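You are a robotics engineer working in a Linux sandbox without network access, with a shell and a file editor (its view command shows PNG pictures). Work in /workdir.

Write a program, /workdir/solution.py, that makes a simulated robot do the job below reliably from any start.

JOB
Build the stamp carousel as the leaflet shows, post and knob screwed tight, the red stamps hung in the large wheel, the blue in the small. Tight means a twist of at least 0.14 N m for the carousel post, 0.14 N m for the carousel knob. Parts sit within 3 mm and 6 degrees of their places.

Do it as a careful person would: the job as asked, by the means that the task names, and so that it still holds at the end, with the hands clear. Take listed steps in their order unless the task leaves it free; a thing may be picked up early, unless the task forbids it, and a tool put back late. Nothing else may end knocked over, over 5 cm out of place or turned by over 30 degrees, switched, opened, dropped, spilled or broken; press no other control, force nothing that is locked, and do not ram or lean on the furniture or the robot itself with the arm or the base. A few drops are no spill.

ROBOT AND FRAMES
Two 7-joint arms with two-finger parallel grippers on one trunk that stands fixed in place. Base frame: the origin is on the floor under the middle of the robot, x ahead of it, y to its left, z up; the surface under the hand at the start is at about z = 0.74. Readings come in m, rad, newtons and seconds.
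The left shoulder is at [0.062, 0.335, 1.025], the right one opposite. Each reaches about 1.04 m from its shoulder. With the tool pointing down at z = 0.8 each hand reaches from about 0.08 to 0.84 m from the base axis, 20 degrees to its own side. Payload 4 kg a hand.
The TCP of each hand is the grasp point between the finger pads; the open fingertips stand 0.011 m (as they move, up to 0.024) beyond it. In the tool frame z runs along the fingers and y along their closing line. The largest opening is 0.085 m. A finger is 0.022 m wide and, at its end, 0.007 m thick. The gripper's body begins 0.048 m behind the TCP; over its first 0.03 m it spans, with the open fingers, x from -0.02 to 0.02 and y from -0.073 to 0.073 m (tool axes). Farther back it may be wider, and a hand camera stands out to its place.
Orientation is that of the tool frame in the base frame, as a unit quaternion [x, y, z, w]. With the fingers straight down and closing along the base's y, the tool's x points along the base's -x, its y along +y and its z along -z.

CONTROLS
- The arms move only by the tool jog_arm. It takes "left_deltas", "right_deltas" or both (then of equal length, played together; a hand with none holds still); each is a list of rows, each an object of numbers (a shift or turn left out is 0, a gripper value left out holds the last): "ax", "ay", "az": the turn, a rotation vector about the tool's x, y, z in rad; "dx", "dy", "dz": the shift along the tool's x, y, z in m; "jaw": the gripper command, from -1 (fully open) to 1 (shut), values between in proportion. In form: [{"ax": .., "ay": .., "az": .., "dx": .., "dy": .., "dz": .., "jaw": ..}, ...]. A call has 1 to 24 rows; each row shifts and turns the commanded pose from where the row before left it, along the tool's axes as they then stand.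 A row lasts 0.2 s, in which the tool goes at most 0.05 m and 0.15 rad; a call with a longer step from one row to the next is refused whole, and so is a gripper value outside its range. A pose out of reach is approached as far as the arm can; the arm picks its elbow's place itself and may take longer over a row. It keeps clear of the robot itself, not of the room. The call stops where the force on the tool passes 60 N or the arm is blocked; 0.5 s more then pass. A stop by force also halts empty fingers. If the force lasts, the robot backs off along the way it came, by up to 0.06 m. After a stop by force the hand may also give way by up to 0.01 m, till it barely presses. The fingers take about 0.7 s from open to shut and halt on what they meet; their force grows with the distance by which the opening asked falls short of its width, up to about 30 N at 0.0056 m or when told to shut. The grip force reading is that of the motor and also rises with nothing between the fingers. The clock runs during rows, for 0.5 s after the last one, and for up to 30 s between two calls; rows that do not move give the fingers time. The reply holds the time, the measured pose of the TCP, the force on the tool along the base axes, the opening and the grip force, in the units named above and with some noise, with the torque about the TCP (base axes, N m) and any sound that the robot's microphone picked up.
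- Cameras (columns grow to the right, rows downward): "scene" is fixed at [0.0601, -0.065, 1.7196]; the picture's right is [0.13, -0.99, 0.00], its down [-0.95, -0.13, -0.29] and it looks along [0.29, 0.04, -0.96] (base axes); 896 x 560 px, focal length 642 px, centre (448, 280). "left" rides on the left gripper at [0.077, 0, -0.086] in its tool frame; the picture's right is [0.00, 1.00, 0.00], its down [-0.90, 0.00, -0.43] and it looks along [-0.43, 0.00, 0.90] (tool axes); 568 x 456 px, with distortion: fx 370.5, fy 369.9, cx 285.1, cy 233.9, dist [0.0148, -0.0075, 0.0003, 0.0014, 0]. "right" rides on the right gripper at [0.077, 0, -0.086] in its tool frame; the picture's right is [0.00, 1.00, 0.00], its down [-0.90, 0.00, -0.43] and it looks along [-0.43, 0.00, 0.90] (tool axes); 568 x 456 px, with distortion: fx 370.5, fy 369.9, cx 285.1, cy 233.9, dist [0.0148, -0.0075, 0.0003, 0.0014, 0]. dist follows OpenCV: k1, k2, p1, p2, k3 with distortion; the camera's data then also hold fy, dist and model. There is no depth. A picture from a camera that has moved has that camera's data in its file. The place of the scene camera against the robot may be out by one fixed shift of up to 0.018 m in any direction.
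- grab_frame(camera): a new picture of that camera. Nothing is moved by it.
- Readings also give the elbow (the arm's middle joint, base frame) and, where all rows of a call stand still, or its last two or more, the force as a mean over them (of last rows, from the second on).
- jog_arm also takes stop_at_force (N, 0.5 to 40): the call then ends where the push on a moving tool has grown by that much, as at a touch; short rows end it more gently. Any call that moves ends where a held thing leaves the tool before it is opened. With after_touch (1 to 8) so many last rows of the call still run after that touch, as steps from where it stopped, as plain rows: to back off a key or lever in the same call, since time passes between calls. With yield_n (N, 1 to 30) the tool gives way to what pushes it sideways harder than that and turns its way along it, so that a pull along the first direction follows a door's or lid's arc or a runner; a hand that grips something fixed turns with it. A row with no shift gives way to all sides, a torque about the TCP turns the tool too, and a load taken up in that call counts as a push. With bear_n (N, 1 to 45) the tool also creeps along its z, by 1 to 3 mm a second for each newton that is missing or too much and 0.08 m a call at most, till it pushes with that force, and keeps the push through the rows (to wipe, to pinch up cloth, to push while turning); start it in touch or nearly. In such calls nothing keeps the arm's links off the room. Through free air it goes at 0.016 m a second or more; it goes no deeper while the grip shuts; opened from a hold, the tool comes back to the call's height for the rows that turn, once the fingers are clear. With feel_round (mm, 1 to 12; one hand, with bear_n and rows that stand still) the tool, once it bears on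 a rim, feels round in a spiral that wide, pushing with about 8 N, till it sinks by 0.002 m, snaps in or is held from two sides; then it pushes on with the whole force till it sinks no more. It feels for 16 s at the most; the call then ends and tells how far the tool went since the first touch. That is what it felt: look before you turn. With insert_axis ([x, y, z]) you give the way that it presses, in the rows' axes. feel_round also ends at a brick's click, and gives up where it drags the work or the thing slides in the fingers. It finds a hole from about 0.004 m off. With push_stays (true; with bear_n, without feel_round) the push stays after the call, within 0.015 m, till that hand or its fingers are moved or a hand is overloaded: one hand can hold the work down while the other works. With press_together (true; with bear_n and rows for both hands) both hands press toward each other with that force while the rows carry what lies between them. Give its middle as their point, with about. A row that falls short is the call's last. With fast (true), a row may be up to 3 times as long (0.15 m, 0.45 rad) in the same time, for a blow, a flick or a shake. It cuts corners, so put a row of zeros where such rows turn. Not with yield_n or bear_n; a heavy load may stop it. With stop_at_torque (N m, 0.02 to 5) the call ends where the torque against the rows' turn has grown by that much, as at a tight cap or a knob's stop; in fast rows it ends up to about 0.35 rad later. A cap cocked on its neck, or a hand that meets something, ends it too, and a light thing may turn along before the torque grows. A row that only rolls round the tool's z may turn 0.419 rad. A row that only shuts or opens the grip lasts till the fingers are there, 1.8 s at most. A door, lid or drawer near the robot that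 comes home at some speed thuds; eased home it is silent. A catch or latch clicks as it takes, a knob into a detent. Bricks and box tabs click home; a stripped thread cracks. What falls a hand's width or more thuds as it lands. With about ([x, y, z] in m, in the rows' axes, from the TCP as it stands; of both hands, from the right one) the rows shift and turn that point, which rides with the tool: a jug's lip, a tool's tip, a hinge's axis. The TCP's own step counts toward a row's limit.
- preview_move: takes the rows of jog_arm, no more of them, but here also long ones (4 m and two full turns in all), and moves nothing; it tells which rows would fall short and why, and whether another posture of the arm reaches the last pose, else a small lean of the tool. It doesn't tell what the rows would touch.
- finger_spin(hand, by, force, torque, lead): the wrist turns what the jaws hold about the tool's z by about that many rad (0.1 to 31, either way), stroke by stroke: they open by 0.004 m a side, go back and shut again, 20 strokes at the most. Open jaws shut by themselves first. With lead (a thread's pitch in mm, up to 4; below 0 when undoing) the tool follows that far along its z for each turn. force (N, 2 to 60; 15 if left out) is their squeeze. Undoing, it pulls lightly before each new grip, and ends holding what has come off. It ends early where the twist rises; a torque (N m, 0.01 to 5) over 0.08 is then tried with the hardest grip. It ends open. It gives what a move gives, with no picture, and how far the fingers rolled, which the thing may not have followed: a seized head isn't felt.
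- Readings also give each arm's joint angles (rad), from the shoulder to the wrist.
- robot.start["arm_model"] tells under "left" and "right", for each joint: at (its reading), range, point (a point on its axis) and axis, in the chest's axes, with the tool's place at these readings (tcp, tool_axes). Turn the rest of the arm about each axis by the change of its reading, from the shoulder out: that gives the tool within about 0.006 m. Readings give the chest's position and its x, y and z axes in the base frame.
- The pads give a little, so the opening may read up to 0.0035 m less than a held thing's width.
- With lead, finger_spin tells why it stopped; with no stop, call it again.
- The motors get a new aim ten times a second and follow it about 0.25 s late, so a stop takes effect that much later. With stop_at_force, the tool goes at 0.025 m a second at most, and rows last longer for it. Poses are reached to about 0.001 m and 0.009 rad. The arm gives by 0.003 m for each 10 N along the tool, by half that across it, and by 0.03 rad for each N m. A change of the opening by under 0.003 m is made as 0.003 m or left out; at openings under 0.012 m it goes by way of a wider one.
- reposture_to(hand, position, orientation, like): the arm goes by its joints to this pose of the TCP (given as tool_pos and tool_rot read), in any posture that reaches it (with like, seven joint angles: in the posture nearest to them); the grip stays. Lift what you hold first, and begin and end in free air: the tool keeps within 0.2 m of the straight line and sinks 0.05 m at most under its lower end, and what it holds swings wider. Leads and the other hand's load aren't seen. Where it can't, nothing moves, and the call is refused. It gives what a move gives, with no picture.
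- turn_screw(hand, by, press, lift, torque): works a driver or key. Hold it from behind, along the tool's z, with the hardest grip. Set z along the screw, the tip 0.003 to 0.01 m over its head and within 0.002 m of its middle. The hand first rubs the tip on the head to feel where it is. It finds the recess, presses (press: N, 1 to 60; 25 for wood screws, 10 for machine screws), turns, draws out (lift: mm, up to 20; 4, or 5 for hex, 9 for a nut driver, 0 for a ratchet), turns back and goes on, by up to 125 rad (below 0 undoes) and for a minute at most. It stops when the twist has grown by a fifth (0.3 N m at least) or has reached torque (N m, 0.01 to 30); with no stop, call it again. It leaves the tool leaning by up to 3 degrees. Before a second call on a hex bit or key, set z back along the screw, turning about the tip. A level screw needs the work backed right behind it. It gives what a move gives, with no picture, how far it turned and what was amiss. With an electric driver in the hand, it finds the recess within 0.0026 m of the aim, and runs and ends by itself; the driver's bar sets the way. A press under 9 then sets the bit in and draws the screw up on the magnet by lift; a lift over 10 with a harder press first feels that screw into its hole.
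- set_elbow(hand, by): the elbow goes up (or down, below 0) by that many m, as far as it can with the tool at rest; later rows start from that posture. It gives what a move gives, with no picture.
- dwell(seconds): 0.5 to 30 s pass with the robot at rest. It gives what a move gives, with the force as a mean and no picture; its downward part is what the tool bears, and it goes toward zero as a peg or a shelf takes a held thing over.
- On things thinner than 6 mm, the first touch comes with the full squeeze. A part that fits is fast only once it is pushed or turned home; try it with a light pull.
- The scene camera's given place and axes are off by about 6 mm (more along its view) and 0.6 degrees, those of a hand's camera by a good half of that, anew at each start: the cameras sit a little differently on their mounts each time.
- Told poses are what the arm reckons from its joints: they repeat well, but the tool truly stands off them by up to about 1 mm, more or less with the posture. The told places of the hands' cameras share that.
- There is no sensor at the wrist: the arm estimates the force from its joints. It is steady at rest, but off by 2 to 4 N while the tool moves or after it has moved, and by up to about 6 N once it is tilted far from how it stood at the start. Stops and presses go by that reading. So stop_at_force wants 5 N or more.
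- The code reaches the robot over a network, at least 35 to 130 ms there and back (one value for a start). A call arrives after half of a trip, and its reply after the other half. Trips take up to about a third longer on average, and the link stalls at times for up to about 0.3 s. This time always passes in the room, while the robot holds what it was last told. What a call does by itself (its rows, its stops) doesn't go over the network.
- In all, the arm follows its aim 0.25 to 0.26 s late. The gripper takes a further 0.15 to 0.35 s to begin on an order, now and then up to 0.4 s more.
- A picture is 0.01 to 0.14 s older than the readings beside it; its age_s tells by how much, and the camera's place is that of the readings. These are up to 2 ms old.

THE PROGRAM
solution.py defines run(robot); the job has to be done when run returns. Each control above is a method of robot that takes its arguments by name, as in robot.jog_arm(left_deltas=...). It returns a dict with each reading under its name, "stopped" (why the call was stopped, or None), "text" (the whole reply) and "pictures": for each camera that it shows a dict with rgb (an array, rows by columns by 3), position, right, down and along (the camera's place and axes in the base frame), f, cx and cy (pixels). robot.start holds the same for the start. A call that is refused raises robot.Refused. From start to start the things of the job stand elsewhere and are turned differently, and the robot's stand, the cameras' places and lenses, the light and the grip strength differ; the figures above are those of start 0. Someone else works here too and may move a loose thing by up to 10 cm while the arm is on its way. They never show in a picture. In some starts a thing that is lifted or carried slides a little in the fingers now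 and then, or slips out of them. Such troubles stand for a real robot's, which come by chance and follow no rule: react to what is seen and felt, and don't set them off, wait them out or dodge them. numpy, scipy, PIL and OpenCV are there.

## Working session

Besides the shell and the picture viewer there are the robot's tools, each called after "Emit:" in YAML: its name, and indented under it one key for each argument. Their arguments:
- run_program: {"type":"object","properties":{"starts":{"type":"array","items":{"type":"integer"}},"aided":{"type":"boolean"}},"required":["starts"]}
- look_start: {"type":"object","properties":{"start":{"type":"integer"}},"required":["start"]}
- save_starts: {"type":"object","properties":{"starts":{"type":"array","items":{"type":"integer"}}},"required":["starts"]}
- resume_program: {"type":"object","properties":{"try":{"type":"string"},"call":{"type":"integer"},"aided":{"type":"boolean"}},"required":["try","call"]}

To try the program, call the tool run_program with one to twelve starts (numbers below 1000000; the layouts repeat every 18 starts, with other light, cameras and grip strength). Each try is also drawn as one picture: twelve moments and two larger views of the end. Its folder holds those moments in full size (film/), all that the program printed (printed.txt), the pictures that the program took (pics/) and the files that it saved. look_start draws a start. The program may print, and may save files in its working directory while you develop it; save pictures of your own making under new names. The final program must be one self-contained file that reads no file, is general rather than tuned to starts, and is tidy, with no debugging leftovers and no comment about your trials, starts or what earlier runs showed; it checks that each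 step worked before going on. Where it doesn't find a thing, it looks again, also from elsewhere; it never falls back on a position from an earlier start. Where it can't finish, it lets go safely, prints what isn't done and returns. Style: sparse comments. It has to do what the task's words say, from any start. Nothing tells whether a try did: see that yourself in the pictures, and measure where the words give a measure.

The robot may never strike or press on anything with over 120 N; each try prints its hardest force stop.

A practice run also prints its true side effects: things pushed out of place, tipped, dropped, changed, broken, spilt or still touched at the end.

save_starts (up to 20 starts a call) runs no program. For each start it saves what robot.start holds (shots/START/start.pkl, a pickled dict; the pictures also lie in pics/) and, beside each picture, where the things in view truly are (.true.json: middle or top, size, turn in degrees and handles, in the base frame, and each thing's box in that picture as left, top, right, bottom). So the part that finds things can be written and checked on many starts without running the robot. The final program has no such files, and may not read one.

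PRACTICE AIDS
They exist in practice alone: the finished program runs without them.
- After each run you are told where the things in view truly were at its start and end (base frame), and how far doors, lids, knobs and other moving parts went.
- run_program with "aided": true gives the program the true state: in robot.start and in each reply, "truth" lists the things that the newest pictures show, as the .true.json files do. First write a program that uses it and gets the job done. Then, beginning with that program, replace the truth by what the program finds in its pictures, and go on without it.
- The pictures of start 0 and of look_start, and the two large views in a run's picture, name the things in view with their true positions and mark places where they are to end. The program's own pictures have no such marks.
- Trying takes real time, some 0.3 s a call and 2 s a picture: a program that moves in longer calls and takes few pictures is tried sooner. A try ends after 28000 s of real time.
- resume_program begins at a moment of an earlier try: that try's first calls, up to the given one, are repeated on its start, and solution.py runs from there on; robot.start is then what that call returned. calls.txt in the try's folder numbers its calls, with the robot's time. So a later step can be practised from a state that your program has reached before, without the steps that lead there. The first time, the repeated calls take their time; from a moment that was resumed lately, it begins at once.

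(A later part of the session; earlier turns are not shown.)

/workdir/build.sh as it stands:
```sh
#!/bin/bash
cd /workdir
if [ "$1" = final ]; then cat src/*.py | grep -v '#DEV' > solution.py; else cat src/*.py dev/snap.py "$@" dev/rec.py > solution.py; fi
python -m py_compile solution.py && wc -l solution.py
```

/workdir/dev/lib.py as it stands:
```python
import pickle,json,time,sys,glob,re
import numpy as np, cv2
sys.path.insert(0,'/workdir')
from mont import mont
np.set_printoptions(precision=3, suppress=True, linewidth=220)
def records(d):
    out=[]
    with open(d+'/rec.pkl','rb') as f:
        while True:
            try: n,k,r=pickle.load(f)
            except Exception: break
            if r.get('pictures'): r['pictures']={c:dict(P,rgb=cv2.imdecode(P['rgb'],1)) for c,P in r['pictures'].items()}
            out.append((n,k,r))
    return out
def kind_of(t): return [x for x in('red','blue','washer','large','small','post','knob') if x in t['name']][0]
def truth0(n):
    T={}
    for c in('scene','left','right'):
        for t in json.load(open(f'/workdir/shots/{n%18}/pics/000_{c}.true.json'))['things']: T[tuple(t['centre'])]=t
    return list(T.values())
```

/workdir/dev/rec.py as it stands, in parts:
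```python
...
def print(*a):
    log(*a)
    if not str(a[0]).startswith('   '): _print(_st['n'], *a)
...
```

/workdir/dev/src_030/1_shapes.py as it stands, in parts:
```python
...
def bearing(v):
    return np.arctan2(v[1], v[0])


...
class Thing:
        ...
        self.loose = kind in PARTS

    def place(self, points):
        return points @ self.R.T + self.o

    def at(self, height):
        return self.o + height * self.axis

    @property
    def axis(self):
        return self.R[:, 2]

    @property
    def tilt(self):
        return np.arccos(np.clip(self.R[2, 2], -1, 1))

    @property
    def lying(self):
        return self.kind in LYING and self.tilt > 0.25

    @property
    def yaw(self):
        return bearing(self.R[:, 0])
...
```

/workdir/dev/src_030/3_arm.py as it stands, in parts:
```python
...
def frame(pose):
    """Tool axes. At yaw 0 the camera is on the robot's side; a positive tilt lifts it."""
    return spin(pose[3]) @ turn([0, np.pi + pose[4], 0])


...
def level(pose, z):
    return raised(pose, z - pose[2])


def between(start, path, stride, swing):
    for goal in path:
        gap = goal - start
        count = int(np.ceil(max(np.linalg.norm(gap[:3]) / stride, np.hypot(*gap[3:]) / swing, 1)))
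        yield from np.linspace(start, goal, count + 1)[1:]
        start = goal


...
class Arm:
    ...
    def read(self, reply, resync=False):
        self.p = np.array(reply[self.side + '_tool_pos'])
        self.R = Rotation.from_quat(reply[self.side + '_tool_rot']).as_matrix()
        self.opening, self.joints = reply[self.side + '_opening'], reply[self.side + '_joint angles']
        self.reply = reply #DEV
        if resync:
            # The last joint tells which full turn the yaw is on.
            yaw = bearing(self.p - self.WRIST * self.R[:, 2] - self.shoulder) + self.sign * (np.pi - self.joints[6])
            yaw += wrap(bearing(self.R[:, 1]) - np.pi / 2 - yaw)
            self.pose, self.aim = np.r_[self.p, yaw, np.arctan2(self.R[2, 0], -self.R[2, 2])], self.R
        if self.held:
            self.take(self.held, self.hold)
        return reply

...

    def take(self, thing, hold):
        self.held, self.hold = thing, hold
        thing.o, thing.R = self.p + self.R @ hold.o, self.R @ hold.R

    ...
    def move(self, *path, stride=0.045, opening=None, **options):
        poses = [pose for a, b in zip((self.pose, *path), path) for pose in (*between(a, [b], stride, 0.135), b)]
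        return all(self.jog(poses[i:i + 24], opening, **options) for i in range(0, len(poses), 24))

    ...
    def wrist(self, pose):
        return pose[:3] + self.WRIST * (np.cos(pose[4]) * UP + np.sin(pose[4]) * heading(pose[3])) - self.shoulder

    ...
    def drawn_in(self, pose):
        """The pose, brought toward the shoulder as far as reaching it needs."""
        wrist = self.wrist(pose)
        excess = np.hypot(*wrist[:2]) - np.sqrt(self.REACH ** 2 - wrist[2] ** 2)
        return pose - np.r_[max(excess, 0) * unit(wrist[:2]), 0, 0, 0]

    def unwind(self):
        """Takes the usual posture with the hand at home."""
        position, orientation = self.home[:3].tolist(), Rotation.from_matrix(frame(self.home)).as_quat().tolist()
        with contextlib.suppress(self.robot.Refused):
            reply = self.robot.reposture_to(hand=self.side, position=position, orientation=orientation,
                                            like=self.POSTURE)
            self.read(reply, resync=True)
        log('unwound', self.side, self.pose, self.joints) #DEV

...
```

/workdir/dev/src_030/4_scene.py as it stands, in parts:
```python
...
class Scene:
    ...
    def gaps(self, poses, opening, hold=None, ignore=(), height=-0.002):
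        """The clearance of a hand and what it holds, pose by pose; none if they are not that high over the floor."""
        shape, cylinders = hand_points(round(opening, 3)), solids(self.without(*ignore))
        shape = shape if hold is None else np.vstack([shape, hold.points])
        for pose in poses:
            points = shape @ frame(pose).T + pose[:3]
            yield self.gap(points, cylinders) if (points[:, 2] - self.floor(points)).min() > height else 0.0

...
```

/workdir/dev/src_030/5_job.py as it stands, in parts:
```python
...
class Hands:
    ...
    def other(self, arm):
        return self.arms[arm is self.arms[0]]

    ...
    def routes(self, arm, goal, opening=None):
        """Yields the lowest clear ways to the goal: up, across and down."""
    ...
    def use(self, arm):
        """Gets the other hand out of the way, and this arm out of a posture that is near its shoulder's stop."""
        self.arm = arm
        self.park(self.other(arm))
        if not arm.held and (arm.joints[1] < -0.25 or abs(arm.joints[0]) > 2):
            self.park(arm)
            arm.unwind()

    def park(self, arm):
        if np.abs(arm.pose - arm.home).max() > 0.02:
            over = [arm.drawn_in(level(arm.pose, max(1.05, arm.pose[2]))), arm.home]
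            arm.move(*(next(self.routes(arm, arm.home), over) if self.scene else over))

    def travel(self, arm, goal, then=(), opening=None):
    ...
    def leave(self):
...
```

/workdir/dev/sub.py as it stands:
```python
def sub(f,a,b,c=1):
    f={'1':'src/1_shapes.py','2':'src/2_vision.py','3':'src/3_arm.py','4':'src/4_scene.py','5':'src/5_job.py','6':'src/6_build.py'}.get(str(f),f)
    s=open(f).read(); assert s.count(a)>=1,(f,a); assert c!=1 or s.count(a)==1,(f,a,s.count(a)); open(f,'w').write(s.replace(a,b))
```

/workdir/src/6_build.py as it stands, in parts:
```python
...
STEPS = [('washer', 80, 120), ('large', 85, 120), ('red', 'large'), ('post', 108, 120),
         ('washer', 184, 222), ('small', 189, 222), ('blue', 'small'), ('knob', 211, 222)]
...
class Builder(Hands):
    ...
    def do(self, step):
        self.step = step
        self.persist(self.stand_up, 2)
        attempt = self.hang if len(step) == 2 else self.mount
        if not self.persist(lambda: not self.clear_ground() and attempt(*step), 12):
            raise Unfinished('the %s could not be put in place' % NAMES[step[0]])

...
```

```bash
cd /workdir && cp -r src dev/src_032 && python - <<'EOF'
exec(open('dev/sub.py').read())
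sub(3,"""            # The last joint tells which full turn the yaw is on.
            yaw = bearing(self.p - self.WRIST * self.R[:, 2] - self.shoulder) + self.sign * (np.pi - self.joints[6])
""","""            roll = np.pi - self.joints[4] - self.joints[6]  # tells which full turn the yaw is on
            yaw = bearing(self.p - self.WRIST * self.R[:, 2] - self.shoulder) + self.sign * roll
""")
sub(3,"""    def take(self, thing, hold):
""","""    @property
    def contorted(self):
        \"\"\"Whether the shoulder is near its stop or the wrist is bent over backwards.\"\"\"
        return abs(self.joints[0]) > 2 or self.joints[1] < -0.25 or self.joints[5] < 0

    def take(self, thing, hold):
""")
sub(5,"""        \"\"\"Gets the other hand out of the way, and this arm out of a posture that is near its shoulder's stop.\"\"\"
        self.arm = arm
        self.park(self.other(arm))
        if not arm.held and (arm.joints[1] < -0.25 or abs(arm.joints[0]) > 2):
            self.park(arm)
            arm.unwind()

    def park(self, arm):
        if np.abs(arm.pose - arm.home).max() > 0.02:
            over = [arm.drawn_in(level(arm.pose, max(1.05, arm.pose[2]))), arm.home]
            arm.move(*(next(self.routes(arm, arm.home), over) if self.scene else over))
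""","""        \"\"\"Gets the other hand out of the way, and this arm into a good posture.\"\"\"
        self.arm = arm
        self.park(self.other(arm))
        if arm.contorted and not arm.held:
            self.park(arm)
            if arm.pose[2] > 1.04:
                arm.unwind()

    def park(self, arm):
        if np.abs(arm.pose - arm.home).max() < 0.02:
            return
        over = [arm.drawn_in(level(arm.pose, max(1.05, arm.pose[2]))), arm.home]
        if not arm.move(*(next(self.routes(arm, arm.home), over) if self.scene else over)) and self.scene:
            # The wrist's stops may keep it from rising straight up.
            slant = between(arm.pose, [arm.home], 0.01, 0.15)
            if min(self.scene.gaps(slant, arm.opening, arm.held and arm.hold, [arm.held])) > 0.005:
                arm.move(arm.home)
""")
EOF
./build.sh; cat dev/snap.py; cat dev/rec.py; cat dev/inject.py | head -60
```

```text
1769 solution.py


# ---- dev snapshots
import sys as _sys, types as _ty, pickle as _pk2
_m = _sys.modules['snap'] = _ty.ModuleType('snap')
for _c in (Thing, Scene, Arm, Builder):
    _c.__module__ = 'snap'; setattr(_m, _c.__name__, _c)
def _snap(B):
    keep = B.robot, [a.reply for a in B.arms]
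    for x in [B] + B.arms: x.robot = None
    for a in B.arms: a.reply = None
    try: _pk2.dump(B, open('B_%d.pkl' % _st['n'], 'wb'))
    finally:
        for x in [B] + B.arms: x.robot = keep[0]
        for a, r in zip(B.arms, keep[1]): a.reply = r
def _hook(name):
    f = getattr(Builder, name)
    def g(B, *a, **k):
        _snap(B); return f(B, *a, **k)
    setattr(Builder, name, g)
for _n in ('shift', 'search', 'set_down', 'mount', 'hang', 'review'): _hook(_n)


# ---- dev recorder
import pickle as _pk, time as _tm
np.set_printoptions(precision=3, suppress=True, linewidth=200)
_log = open('log.txt', 'w'); _print = print; _st = {'n': 0, 't': 0}
def log(*a):
    _print('%4d %4.0f' % (_st['n'], _st['t']), *a, file=_log, flush=True)
def print(*a):
    log(*a)
    if not str(a[0]).startswith('   '): _print(_st['n'], *a)
class _Rec:
    def __init__(s, robot):
        s._r = robot; s.start = robot.start; s.Refused = robot.Refused; s._f = open('rec.pkl', 'wb'); s._put('start', {}, robot.start); s.t0=_tm.time()
    def _put(s, name, k, r):
        r = dict(r)
        if r.get('pictures'): r['pictures'] = {c: dict(P, rgb=cv2.imencode('.png', P['rgb'])[1]) for c, P in r['pictures'].items()}
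        _pk.dump((name, k, r), s._f); s._f.flush()
    def __getattr__(s, name):
        f = getattr(s._r, name)
        def g(**k):
            t=_tm.time(); _st['n'] += 1
            try: r = f(**k)
            except s.Refused as e:
                s._put(name, k, {'refused': str(e)}); print('REFUSED', name, str(e)[:200]); raise
            r['real'] = _tm.time()-t; _st['t'] = r.get('time', _st['t'])
            s._put(name, k, r)
            for l in r['text'].split('\n'):
                if name != 'grab_frame' and not l.startswith(('time', 'left_', 'right_', 'chest', 'left joints', 'right joints', 'every row', 'truth', 'stopped')): log('      |', l[:260])
            return r
        return g
_run = run
def run(robot):
    r = _Rec(robot)
    _run(r)
    _print('real', round(_tm.time()-r.t0), 'cpu', round(_tm.process_time()))


# ---- dev: lets go of parts on purpose
_rng = None; _drops = {}; _send = Arm.send; _travel = Hands.travel; _plan = {}
def _tr(B, arm, goal, then=(), opening=None):
    global _rng
    if _rng is None: _rng = np.random.default_rng(int(B.scene.base.o[0] * 1e7) + int(B.scene.base.o[1] * 1e7 + 1e7))
    _plan.clear()
    if arm.held and _drops.get(arm.held.kind, 0) < INJECT[arm.held.kind][0] and _rng.random() < INJECT[arm.held.kind][1]:
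        _plan['share'] = _rng.random()
    try: return _travel(B, arm, goal, then, opening)
    finally: _plan.clear()
_move = Arm.move
def _mv(arm, *path, stride=0.045, opening=None, **o):
    if arm.held and 'share' in _plan:
        poses = [pose for a, b in zip((arm.pose, *path), path) for pose in (*between(a, [b], stride, 0.135), b)]
        k = int(_plan.pop('share') * len(poses)); first = max(0, k - 12)
        _drops[arm.held.kind] = _drops.get(arm.held.kind, 0) + 1
        for i in range(0, first, 24): arm.jog(poses[i:min(first, i + 24)])
        part = poses[first:k + 3]; rows = arm.rows(part); rows[k - first]['jaw'] = jaw(arm.opening + 0.008)
        print('INJECT', arm.held.kind, poses[k])
        arm.send(rows + [{}] * 2); arm.send([{'jaw': 1}]); arm.read(arm.robot.dwell(seconds=2), resync=True)
        if arm.dropped: raise Mishap('the %s slipped out of the fingers' % NAMES[arm.held.kind])
        return _move(arm, path[-1], stride=stride)
    return _move(arm, *path, stride=stride, opening=opening, **o)
Arm.move = _mv; Hands.travel = _tr
INJECT = {'washer': (2, 0.5), 'large': (1, 0.6), 'small': (1, 0.6), 'red': (2, 0.3), 'blue': (2, 0.5), 'post': (1, 0.8), 'knob': (1, 0.8)}
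```

```bash
cd /workdir && cat dev/cur.py; echo ----; cat dev/upto.py; echo ----; cat dev/scen.py | head -60; echo; ls runs/032_start171 | grep -v B_; sed -n 272,278p runs/032_start171/calls.txt | cut -c1-200
```

```text
exec(open('dev/lib.py').read())
exec(''.join(open(f).read() for f in sorted(glob.glob('src/*.py'))))
log=print
import types
sys.modules['snap']=types.ModuleType('snap'); sys.modules['snap'].__dict__.update(View=View,Thing=Thing,Scene=Scene,Arm=Arm,Builder=Builder)
def state(name):
    B=pickle.load(open('runs/%s/B_%s.pkl'%tuple(name.rsplit('_',1)),'rb'))
    class Rb:
        start=records('runs/'+name.rsplit('_',1)[0])[0][2]
        class Refused(Exception): pass
    fresh=Builder(Rb)
    for k,v in fresh.__dict__.items(): B.__dict__.setdefault(k,v)
    for a,f in zip(B.arms,fresh.arms):
        for k,v in f.__dict__.items(): a.__dict__.setdefault(k,v)
    return B
def view_of(B,R,i):
    side=R[i][1]['camera']; arm=[a for a in B.arms if a.side==side][0]
    j=i
    while side+'_tool_pos' not in R[j][2]: j-=1
    a=copy.copy(arm); a.held=None; a.read(R[j][2],True); v=View(R[i][2]['pictures'][side],a); return v
----
"""upto.py code.py dir call... : replays a run with the code that made it; pickles the Builder just after each call given."""
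exec(open('dev/lib.py').read())
exec(open(sys.argv[1]).read())
d=sys.argv[2]; stops=sorted(map(int,sys.argv[3:])); R=records(d); st={'i':0}
class Rb:
    start=R[0][2]
    class Refused(Exception): pass
    def __getattr__(s,name):
        def g(**k):
            if st['i'] in stops:
                B=Bs[0]; keep=B.robot
                for x in [B]+B.arms: x.robot=None
                pickle.dump(B,open('dev/B_%s_%d.pkl'%(d.split('/')[-1],st['i']),'wb'))
                for x in [B]+B.arms: x.robot=keep
                if st['i']==stops[-1]: raise KeyboardInterrupt
            st['i']+=1
            n,kk,r=R[st['i']]; assert n==name,(st,n,name)
            if 'refused' in r: raise s.Refused(r['refused'])
            return r
        return g
Bs=[]; _i=Builder.__init__
def ini(s,r): _i(s,r); Bs.append(s)
Builder.__init__=ini
try: run(Rb())
except KeyboardInterrupt: pass
----


# ---- dev: puts parts in awkward places on purpose
def run(robot):
    B = Builder(robot); B.survey(); S = B.scene
    rng = np.random.default_rng(int(S.base.o[0] * 1e7) + int(S.base.o[1] * 1e7 + 1e7))
    def grab(kind, near):
        for _ in range(4):
            arm = min(B.arms, key=lambda a: np.linalg.norm(near - a.shoulder))
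            thing = min(B.available(kind), key=lambda t: B.handiness(arm, t) + t.tilt)
            if B.fetch(arm, thing, bearing(thing.o - arm.shoulder) + arm.sign * 1.6):
                B.lift(arm); return arm
        raise Mishap('no grab')
    def put(arm, point, yaw, extra):
        for y in sorted(yaws_like(yaw, np.pi), key=lambda y: abs(y - arm.pose[3])):
            pose = pose_at(point, arm.hold.o, y, lean(arm.hold) + extra * np.cos(y - yaw))
            if arm.strain(pose) < 1 and B.travel(arm, raised(pose, 0.05), then=[pose]): break
        else: raise Mishap('no put')
        arm.creep(pose); thing = arm.held; print('PUT', thing.kind, thing.o)
        B.release(arm); S.forget(thing); B.search()
        for t in S.loose(thing.kind): log('   now', t.kind, t.o, round(np.degrees(t.tilt)))
    def tidy():
        print('TIDY', B.persist(B.stand_up, 3), B.persist(lambda: not B.clear_ground(), 3), [(t.kind, round(t.tilt, 2)) for t in S.loose() if t.tilt > 0.05], S.complete)
    def U(kind, a, r, yaw, extra):
        point = S.base.o + r * heading(a) + (0.012 if extra else 0.002) * UP
        arm = grab(kind, point); put(arm, point, a + yaw, extra)
    def L():
        p, R = S.leaflet
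        thing = min(S.loose('red'), key=lambda t: apart(t.o, S.base.o + [0.1, 0.2, 0]))
        arm = grab('red', thing.o)
        pose = next(B.landings(arm, 0, arm, 0.02)); put(arm, pose_at(pose[:3], -arm.hold.o, *pose[3:])[:3] + 0.012 * UP, np.pi / 2, 0.6)
        thing = B.inspect(max(S.loose('red'), key=lambda t: t.tilt))
        point = p + R @ np.array([-0.024, 0, 0]); point = point + R[:, 1] * np.clip((thing.o - point) @ R[:, 1], -0.17, 0.17)
        def way_out(B, thing, pose, opening):
            end = pose + np.r_[(point - footprint(thing)[0])[:2], -0.009, 0, 0]
            return np.array([raised(pose, 0.08), level(end, pose[2] + 0.08), end, backed(end, 0.07)])
        pinches, real = Hands.pinches, Hands.way_out
        Hands.pinches = lambda B, arm, thing: (o for o in pinches(B, arm, thing) if o[1] > 0.06 and np.cos(o[0][3]) * o[0][4] < -0.3)
        Hands.way_out = way_out
        try: print('TO LEAFLET', B.drag(thing))
        finally: Hands.pinches, Hands.way_out = pinches, real
    B.persist(lambda: not B.clear_ground(), 2); B.persist(lambda: B.mount(*STEPS[0]), 2)
    angles = rng.permutation([1.2, 2.5, 3.8, 5.1])
    for args in (('blue', angles[0], 0.118, 0, -0.6), ('red', angles[1], 0.075, np.pi / 2, 0.6), ('washer', angles[2], 0.079, 0, 0), ('knob', angles[3], 0.077, 0, 0)):
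        B.persist(lambda: U(*args) or True, 0)
    B.persist(lambda: B.mount(*STEPS[1]), 2)
    print('UNDER', [(t.kind, round(apart(t.mark, S.base.o), 3), round(t.tilt, 1)) for t in S.loose() if apart(t.mark, S.base.o) < 0.11])
    tidy(); tidy()
    B.persist(lambda: L() or True, 0)
    tidy()
    B.leave()

calls.txt
film
film.png
log.txt
pics
printed.txt
rec.pkl
solution.py
272 389.0 s jog_arm
273 390.4 s jog_arm
274 390.4 s grab_frame
275 393.4 s jog_arm
276 393.5 s preview_move
277 396.9 s jog_arm
278 397.0 s grab_frame
```

```bash
cd /workdir && python - <<'EOF'
import base64
b=base64.b64encode(open('runs/032_start171/B_274.pkl','rb').read()).decode()
print(len(b))
open('dev/x_park.py','w').write('''

import base64 as _b64
def run(robot):
    B = _pk2.loads(_b64.b64decode(%r))
    for x in [B] + B.arms: x.robot = robot
    r = robot.dwell(seconds=0.5)
    for a in B.arms:
        before = a.pose; a.read(r, resync=True); print(a.side, before, a.pose, a.joints, a.contorted)
    B.use(B.arms[1]); print([a.pose for a in B.arms], B.arms[0].joints)
    B.use(B.arms[0]); print([a.pose for a in B.arms], B.arms[0].joints)
    B.do(STEPS[2]); B.leave()
''' % b)
EOF
./build.sh dev/x_park.py
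```

```text
11260
1781 solution.py
```

Emit:
resume_program:
  try: "032_start171"
  call: 273
  aided: true

```text
start 171: the program ran to its end; ended at 497 s after 59 calls; force stops 0; side effects: none; picture: runs/033_start171/film.png
truly, at the start (base frame, m): brass washer middle [0.488, -0.135, 0.759], turned -90.0 degrees; large wheel middle [0.521, 0.22, 0.76], turned -90.0 degrees; red knob stamp middle [0.404, 0.366, 0.752], turned -158.0 degrees; red knob stamp middle [0.338, 0.215, 0.78], turned -90.0 degrees; red knob stamp middle [0.578, 0.107, 0.78], turned 145.0 degrees; red knob stamp middle [0.315, 0.351, 0.771], turned 153.0 degrees; red knob stamp middle [0.313, 0.074, 0.78], turned 151.0 degrees; red knob stamp middle [0.642, -0.026, 0.766], turned 21.0 degrees; brass washer middle [0.428, -0.135, 0.759], turned -90.0 degrees; small wheel middle [0.544, -0.215, 0.76], turned 178.0 degrees; blue knob stamp middle [0.442, -0.176, 0.78], turned -171.0 degrees; blue knob stamp middle [0.46, -0.089, 0.78], turned 112.0 degrees; blue knob stamp middle [0.351, -0.032, 0.78], turned -79.0 degrees; blue knob stamp middle [0.311, -0.073, 0.78], turned 93.0 degrees; carousel post middle [0.563, -0.13, 0.806], turned 90.0 degrees; carousel knob middle [0.355, 0.127, 0.765], turned 122.0 degrees
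truly, at the end (base frame, m): large wheel middle [0.473, 0.01, 0.845], turned -89.0 degrees; red knob stamp middle [0.422, 0.039, 0.826], turned 133.0 degrees; red knob stamp middle [0.423, -0.02, 0.826], turned -56.0 degrees; red knob stamp middle [0.524, 0.04, 0.826], turned 86.0 degrees; red knob stamp middle [0.471, 0.07, 0.826], turned -178.0 degrees; red knob stamp middle [0.525, -0.019, 0.826], turned -149.0 degrees; red knob stamp middle [0.475, -0.049, 0.826], turned 145.0 degrees; brass washer middle [0.428, -0.135, 0.759], turned -90.0 degrees; small wheel middle [0.544, -0.215, 0.76], turned 178.0 degrees; blue knob stamp middle [0.442, -0.176, 0.78], turned -171.0 degrees; blue knob stamp middle [0.374, -0.089, 0.78], turned 97.0 degrees; blue knob stamp middle [0.351, -0.032, 0.78], turned -79.0 degrees; blue knob stamp middle [0.311, -0.073, 0.78], turned 93.0 degrees; carousel post middle [0.563, -0.13, 0.806], turned 90.0 degrees; carousel knob middle [0.355, 0.127, 0.765], turned 122.0 degrees; folded yellow t-shirt middle [0.463, -0.435, 0.771], turned -89.0 degrees
1 left [ 0.422 -0.02   0.906  3.193 -0.001] [ 0.422 -0.02   0.907  3.196  0.   ] [1.452, 1.278, 1.836, 1.539, 1.869, -1.834, -3.026] True
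1 right [ 0.38 -0.5   1.08 -1.9   0.  ] [ 0.379 -0.499  1.079 -1.902 -0.003] [-0.592, 0.126, -0.117, 1.618, 0.017, 1.398, 1.712] False
3 [array([0.38, 0.5 , 1.08, 1.9 , 0.  ]), array([ 0.379, -0.499,  1.079, -1.902, -0.003])] [0.625, 0.328, 1.501, 1.648, 2.817, -1.473, -0.997]
4 REFUSED reposture_to it found no way there; nothing moved
4 [array([0.38, 0.5 , 1.08, 1.9 , 0.  ]), array([ 0.379, -0.499,  1.079, -1.902, -0.003])] [0.625, 0.328, 1.501, 1.648, 2.817, -1.473, -0.997]
real 120 cpu 8
```

```bash
cd /workdir && python - <<'EOF'
import base64
b=base64.b64encode(open('runs/032_start171/B_274.pkl','rb').read()).decode()
open('dev/x_park.py','w').write('''

import base64 as _b64
def run(robot):
    B = _pk2.loads(_b64.b64decode(%r))
    for x in [B] + B.arms: x.robot = robot
    r = robot.dwell(seconds=0.5)
    for a in B.arms:
        before = a.pose; a.read(r, resync=True); print(a.side, before, a.pose, a.joints, a.contorted)
    B.use(B.arms[1]); a = B.arms[0]
    def go(pose, like):
        try:
            a.read(robot.reposture_to(hand=a.side, position=pose[:3].tolist(), orientation=Rotation.from_matrix(frame(pose)).as_quat().tolist(), like=list(like)), resync=True)
            print('went', a.pose, a.joints); return True
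        except robot.Refused: return False
    straight = np.array([0.6, 0.6, 1.15, 0.46 + np.pi, 1.1])
    if not go(straight, a.POSTURE):
        go(straight, a.joints); go(straight, a.POSTURE)
    go(a.home, a.POSTURE)
''' % b)
EOF
./build.sh dev/x_park.py; grep -n 'LEAFLET' src/1_shapes.py
```

```text
1788 solution.py
21:LEAFLET_WIDTH, LEAFLET_TOP, LEAFLET_LEAN = 0.42, 0.28, np.radians(26)
```

Emit:
resume_program:
  try: "032_start171"
  call: 273
  aided: true

```text
start 171: the program ran to its end; ended at 411 s after 5 calls; force stops 0; side effects: none; picture: runs/034_start171/film.png
truly, at the start (base frame, m): brass washer middle [0.488, -0.135, 0.759], turned -90.0 degrees; large wheel middle [0.521, 0.22, 0.76], turned -90.0 degrees; red knob stamp middle [0.404, 0.366, 0.752], turned -158.0 degrees; red knob stamp middle [0.338, 0.215, 0.78], turned -90.0 degrees; red knob stamp middle [0.578, 0.107, 0.78], turned 145.0 degrees; red knob stamp middle [0.315, 0.351, 0.771], turned 153.0 degrees; red knob stamp middle [0.313, 0.074, 0.78], turned 151.0 degrees; red knob stamp middle [0.642, -0.026, 0.766], turned 21.0 degrees; brass washer middle [0.428, -0.135, 0.759], turned -90.0 degrees; small wheel middle [0.544, -0.215, 0.76], turned 178.0 degrees; blue knob stamp middle [0.442, -0.176, 0.78], turned -171.0 degrees; blue knob stamp middle [0.46, -0.089, 0.78], turned 112.0 degrees; blue knob stamp middle [0.351, -0.032, 0.78], turned -79.0 degrees; blue knob stamp middle [0.311, -0.073, 0.78], turned 93.0 degrees; carousel post middle [0.563, -0.13, 0.806], turned 90.0 degrees; carousel knob middle [0.355, 0.127, 0.765], turned 122.0 degrees
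truly, at the end (base frame, m): large wheel middle [0.473, 0.01, 0.845], turned -89.0 degrees; red knob stamp middle [0.422, 0.039, 0.825], turned 133.0 degrees; red knob stamp middle [0.423, -0.021, 0.825], turned -56.0 degrees; red knob stamp middle [0.578, 0.107, 0.78], turned 145.0 degrees; red knob stamp middle [0.472, 0.07, 0.825], turned -178.0 degrees; red knob stamp middle [0.313, 0.074, 0.78], turned 151.0 degrees; red knob stamp middle [0.432, -0.249, 0.78], turned 131.0 degrees; brass washer middle [0.428, -0.135, 0.759], turned -90.0 degrees; small wheel middle [0.544, -0.215, 0.76], turned 178.0 degrees; blue knob stamp middle [0.442, -0.176, 0.78], turned -171.0 degrees; blue knob stamp middle [0.374, -0.089, 0.78], turned 97.0 degrees; blue knob stamp middle [0.351, -0.032, 0.78], turned -79.0 degrees; blue knob stamp middle [0.311, -0.073, 0.78], turned 93.0 degrees; carousel post middle [0.563, -0.13, 0.806], turned 90.0 degrees; carousel knob middle [0.355, 0.127, 0.765], turned 122.0 degrees; folded yellow t-shirt middle [0.463, -0.435, 0.771], turned -89.0 degrees
1 left [ 0.422 -0.02   0.906  3.193 -0.001] [ 0.422 -0.02   0.907  3.196  0.   ] [1.452, 1.278, 1.836, 1.539, 1.869, -1.834, -3.026] True
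1 right [ 0.38 -0.5   1.08 -1.9   0.  ] [ 0.379 -0.499  1.079 -1.902 -0.003] [-0.592, 0.126, -0.117, 1.618, 0.017, 1.398, 1.712] False
4 went [0.6   0.6   1.15  3.601 1.1  ] [-0.583, 0.129, -0.126, 1.946, -0.208, -0.033, 0.223]
5 went [0.38  0.501 1.081 1.899 0.004] [-0.386, 0.124, 0.127, 1.614, -0.019, 1.407, 1.758]
real 14 cpu 1
```

```bash
cd /workdir && python - <<'EOF'
exec(open('dev/sub.py').read())
sub(3,"""        \"\"\"Takes the usual posture with the hand at home.\"\"\"
        position, orientation = self.home[:3].tolist(), Rotation.from_matrix(frame(self.home)).as_quat().tolist()
        with contextlib.suppress(self.robot.Refused):
            reply = self.robot.reposture_to(hand=self.side, position=position, orientation=orientation,
                                            like=self.POSTURE)
            self.read(reply, resync=True)
""","""        \"\"\"Takes the usual posture with the hand at home, if need be by way of a straight wrist.\"\"\"
        straight = np.array([0.6, 0.6 * self.sign, 1.17, 3.6 * self.sign, 1.1])
        for pose in (straight, self.home) if self.joints[5] < 0 else (self.home,):
            goal = dict(position=pose[:3].tolist(), orientation=Rotation.from_matrix(frame(pose)).as_quat().tolist())
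            with contextlib.suppress(self.robot.Refused):
                self.read(self.robot.reposture_to(hand=self.side, like=self.POSTURE, **goal), resync=True)
""")
import base64
b=base64.b64encode(open('runs/032_start171/B_274.pkl','rb').read()).decode()
open('dev/x_park.py','w').write('''

import base64 as _b64
def run(robot):
    B = _pk2.loads(_b64.b64decode(%r))
    for x in [B] + B.arms: x.robot = robot
    r = robot.dwell(seconds=0.5)
    for a in B.arms: a.read(r, resync=True)
    B.use(B.arms[0]); print([a.pose for a in B.arms], B.arms[0].joints)
    a = B.arms[1]
    a.joints = list(a.joints); a.joints[5] = -1; a.unwind(); print(a.pose, a.joints)
''' % b)
EOF
./build.sh dev/x_park.py
```

```text
1780 solution.py
```

Emit:
resume_program:
  try: "032_start171"
  call: 273
  aided: true

```text
start 171: the program ran to its end; ended at 422 s after 7 calls; force stops 0; side effects: none; picture: runs/035_start171/film.png
truly, at the start (base frame, m): brass washer middle [0.488, -0.135, 0.759], turned -90.0 degrees; large wheel middle [0.521, 0.22, 0.76], turned -90.0 degrees; red knob stamp middle [0.404, 0.366, 0.752], turned -158.0 degrees; red knob stamp middle [0.338, 0.215, 0.78], turned -90.0 degrees; red knob stamp middle [0.578, 0.107, 0.78], turned 145.0 degrees; red knob stamp middle [0.315, 0.351, 0.771], turned 153.0 degrees; red knob stamp middle [0.313, 0.074, 0.78], turned 151.0 degrees; red knob stamp middle [0.642, -0.026, 0.766], turned 21.0 degrees; brass washer middle [0.428, -0.135, 0.759], turned -90.0 degrees; small wheel middle [0.544, -0.215, 0.76], turned 178.0 degrees; blue knob stamp middle [0.442, -0.176, 0.78], turned -171.0 degrees; blue knob stamp middle [0.46, -0.089, 0.78], turned 112.0 degrees; blue knob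 stamp middle [0.351, -0.032, 0.78], turned -79.0 degrees; blue knob stamp middle [0.311, -0.073, 0.78], turned 93.0 degrees; carousel post middle [0.563, -0.13, 0.806], turned 90.0 degrees; carousel knob middle [0.355, 0.127, 0.765], turned 122.0 degrees
truly, at the end (base frame, m): large wheel middle [0.473, 0.01, 0.845], turned -89.0 degrees; red knob stamp middle [0.422, 0.039, 0.825], turned 133.0 degrees; red knob stamp middle [0.423, -0.021, 0.825], turned -56.0 degrees; red knob stamp middle [0.578, 0.107, 0.78], turned 145.0 degrees; red knob stamp middle [0.472, 0.07, 0.825], turned -178.0 degrees; red knob stamp middle [0.313, 0.074, 0.78], turned 151.0 degrees; red knob stamp middle [0.432, -0.249, 0.78], turned 131.0 degrees; brass washer middle [0.428, -0.135, 0.759], turned -90.0 degrees; small wheel middle [0.544, -0.215, 0.76], turned 178.0 degrees; blue knob stamp middle [0.442, -0.176, 0.78], turned -171.0 degrees; blue knob stamp middle [0.374, -0.089, 0.78], turned 97.0 degrees; blue knob stamp middle [0.351, -0.032, 0.78], turned -79.0 degrees; blue knob stamp middle [0.311, -0.073, 0.78], turned 93.0 degrees; carousel post middle [0.563, -0.13, 0.806], turned 90.0 degrees; carousel knob middle [0.355, 0.127, 0.765], turned 122.0 degrees; folded yellow t-shirt middle [0.463, -0.435, 0.771], turned -89.0 degrees
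5 [array([0.38 , 0.5  , 1.081, 1.902, 0.   ]), array([ 0.379, -0.499,  1.079, -1.902, -0.003])] [-0.267, 0.12, 0.258, 1.621, -0.031, 1.403, 1.77]
7 [ 0.38  -0.5    1.08  -1.906  0.003] [-0.297, 0.122, 0.229, 1.621, -0.031, 1.401, 1.765]
real 22 cpu 0
```

```bash
cd /workdir && ./build.sh
```

```text
1769 solution.py
```

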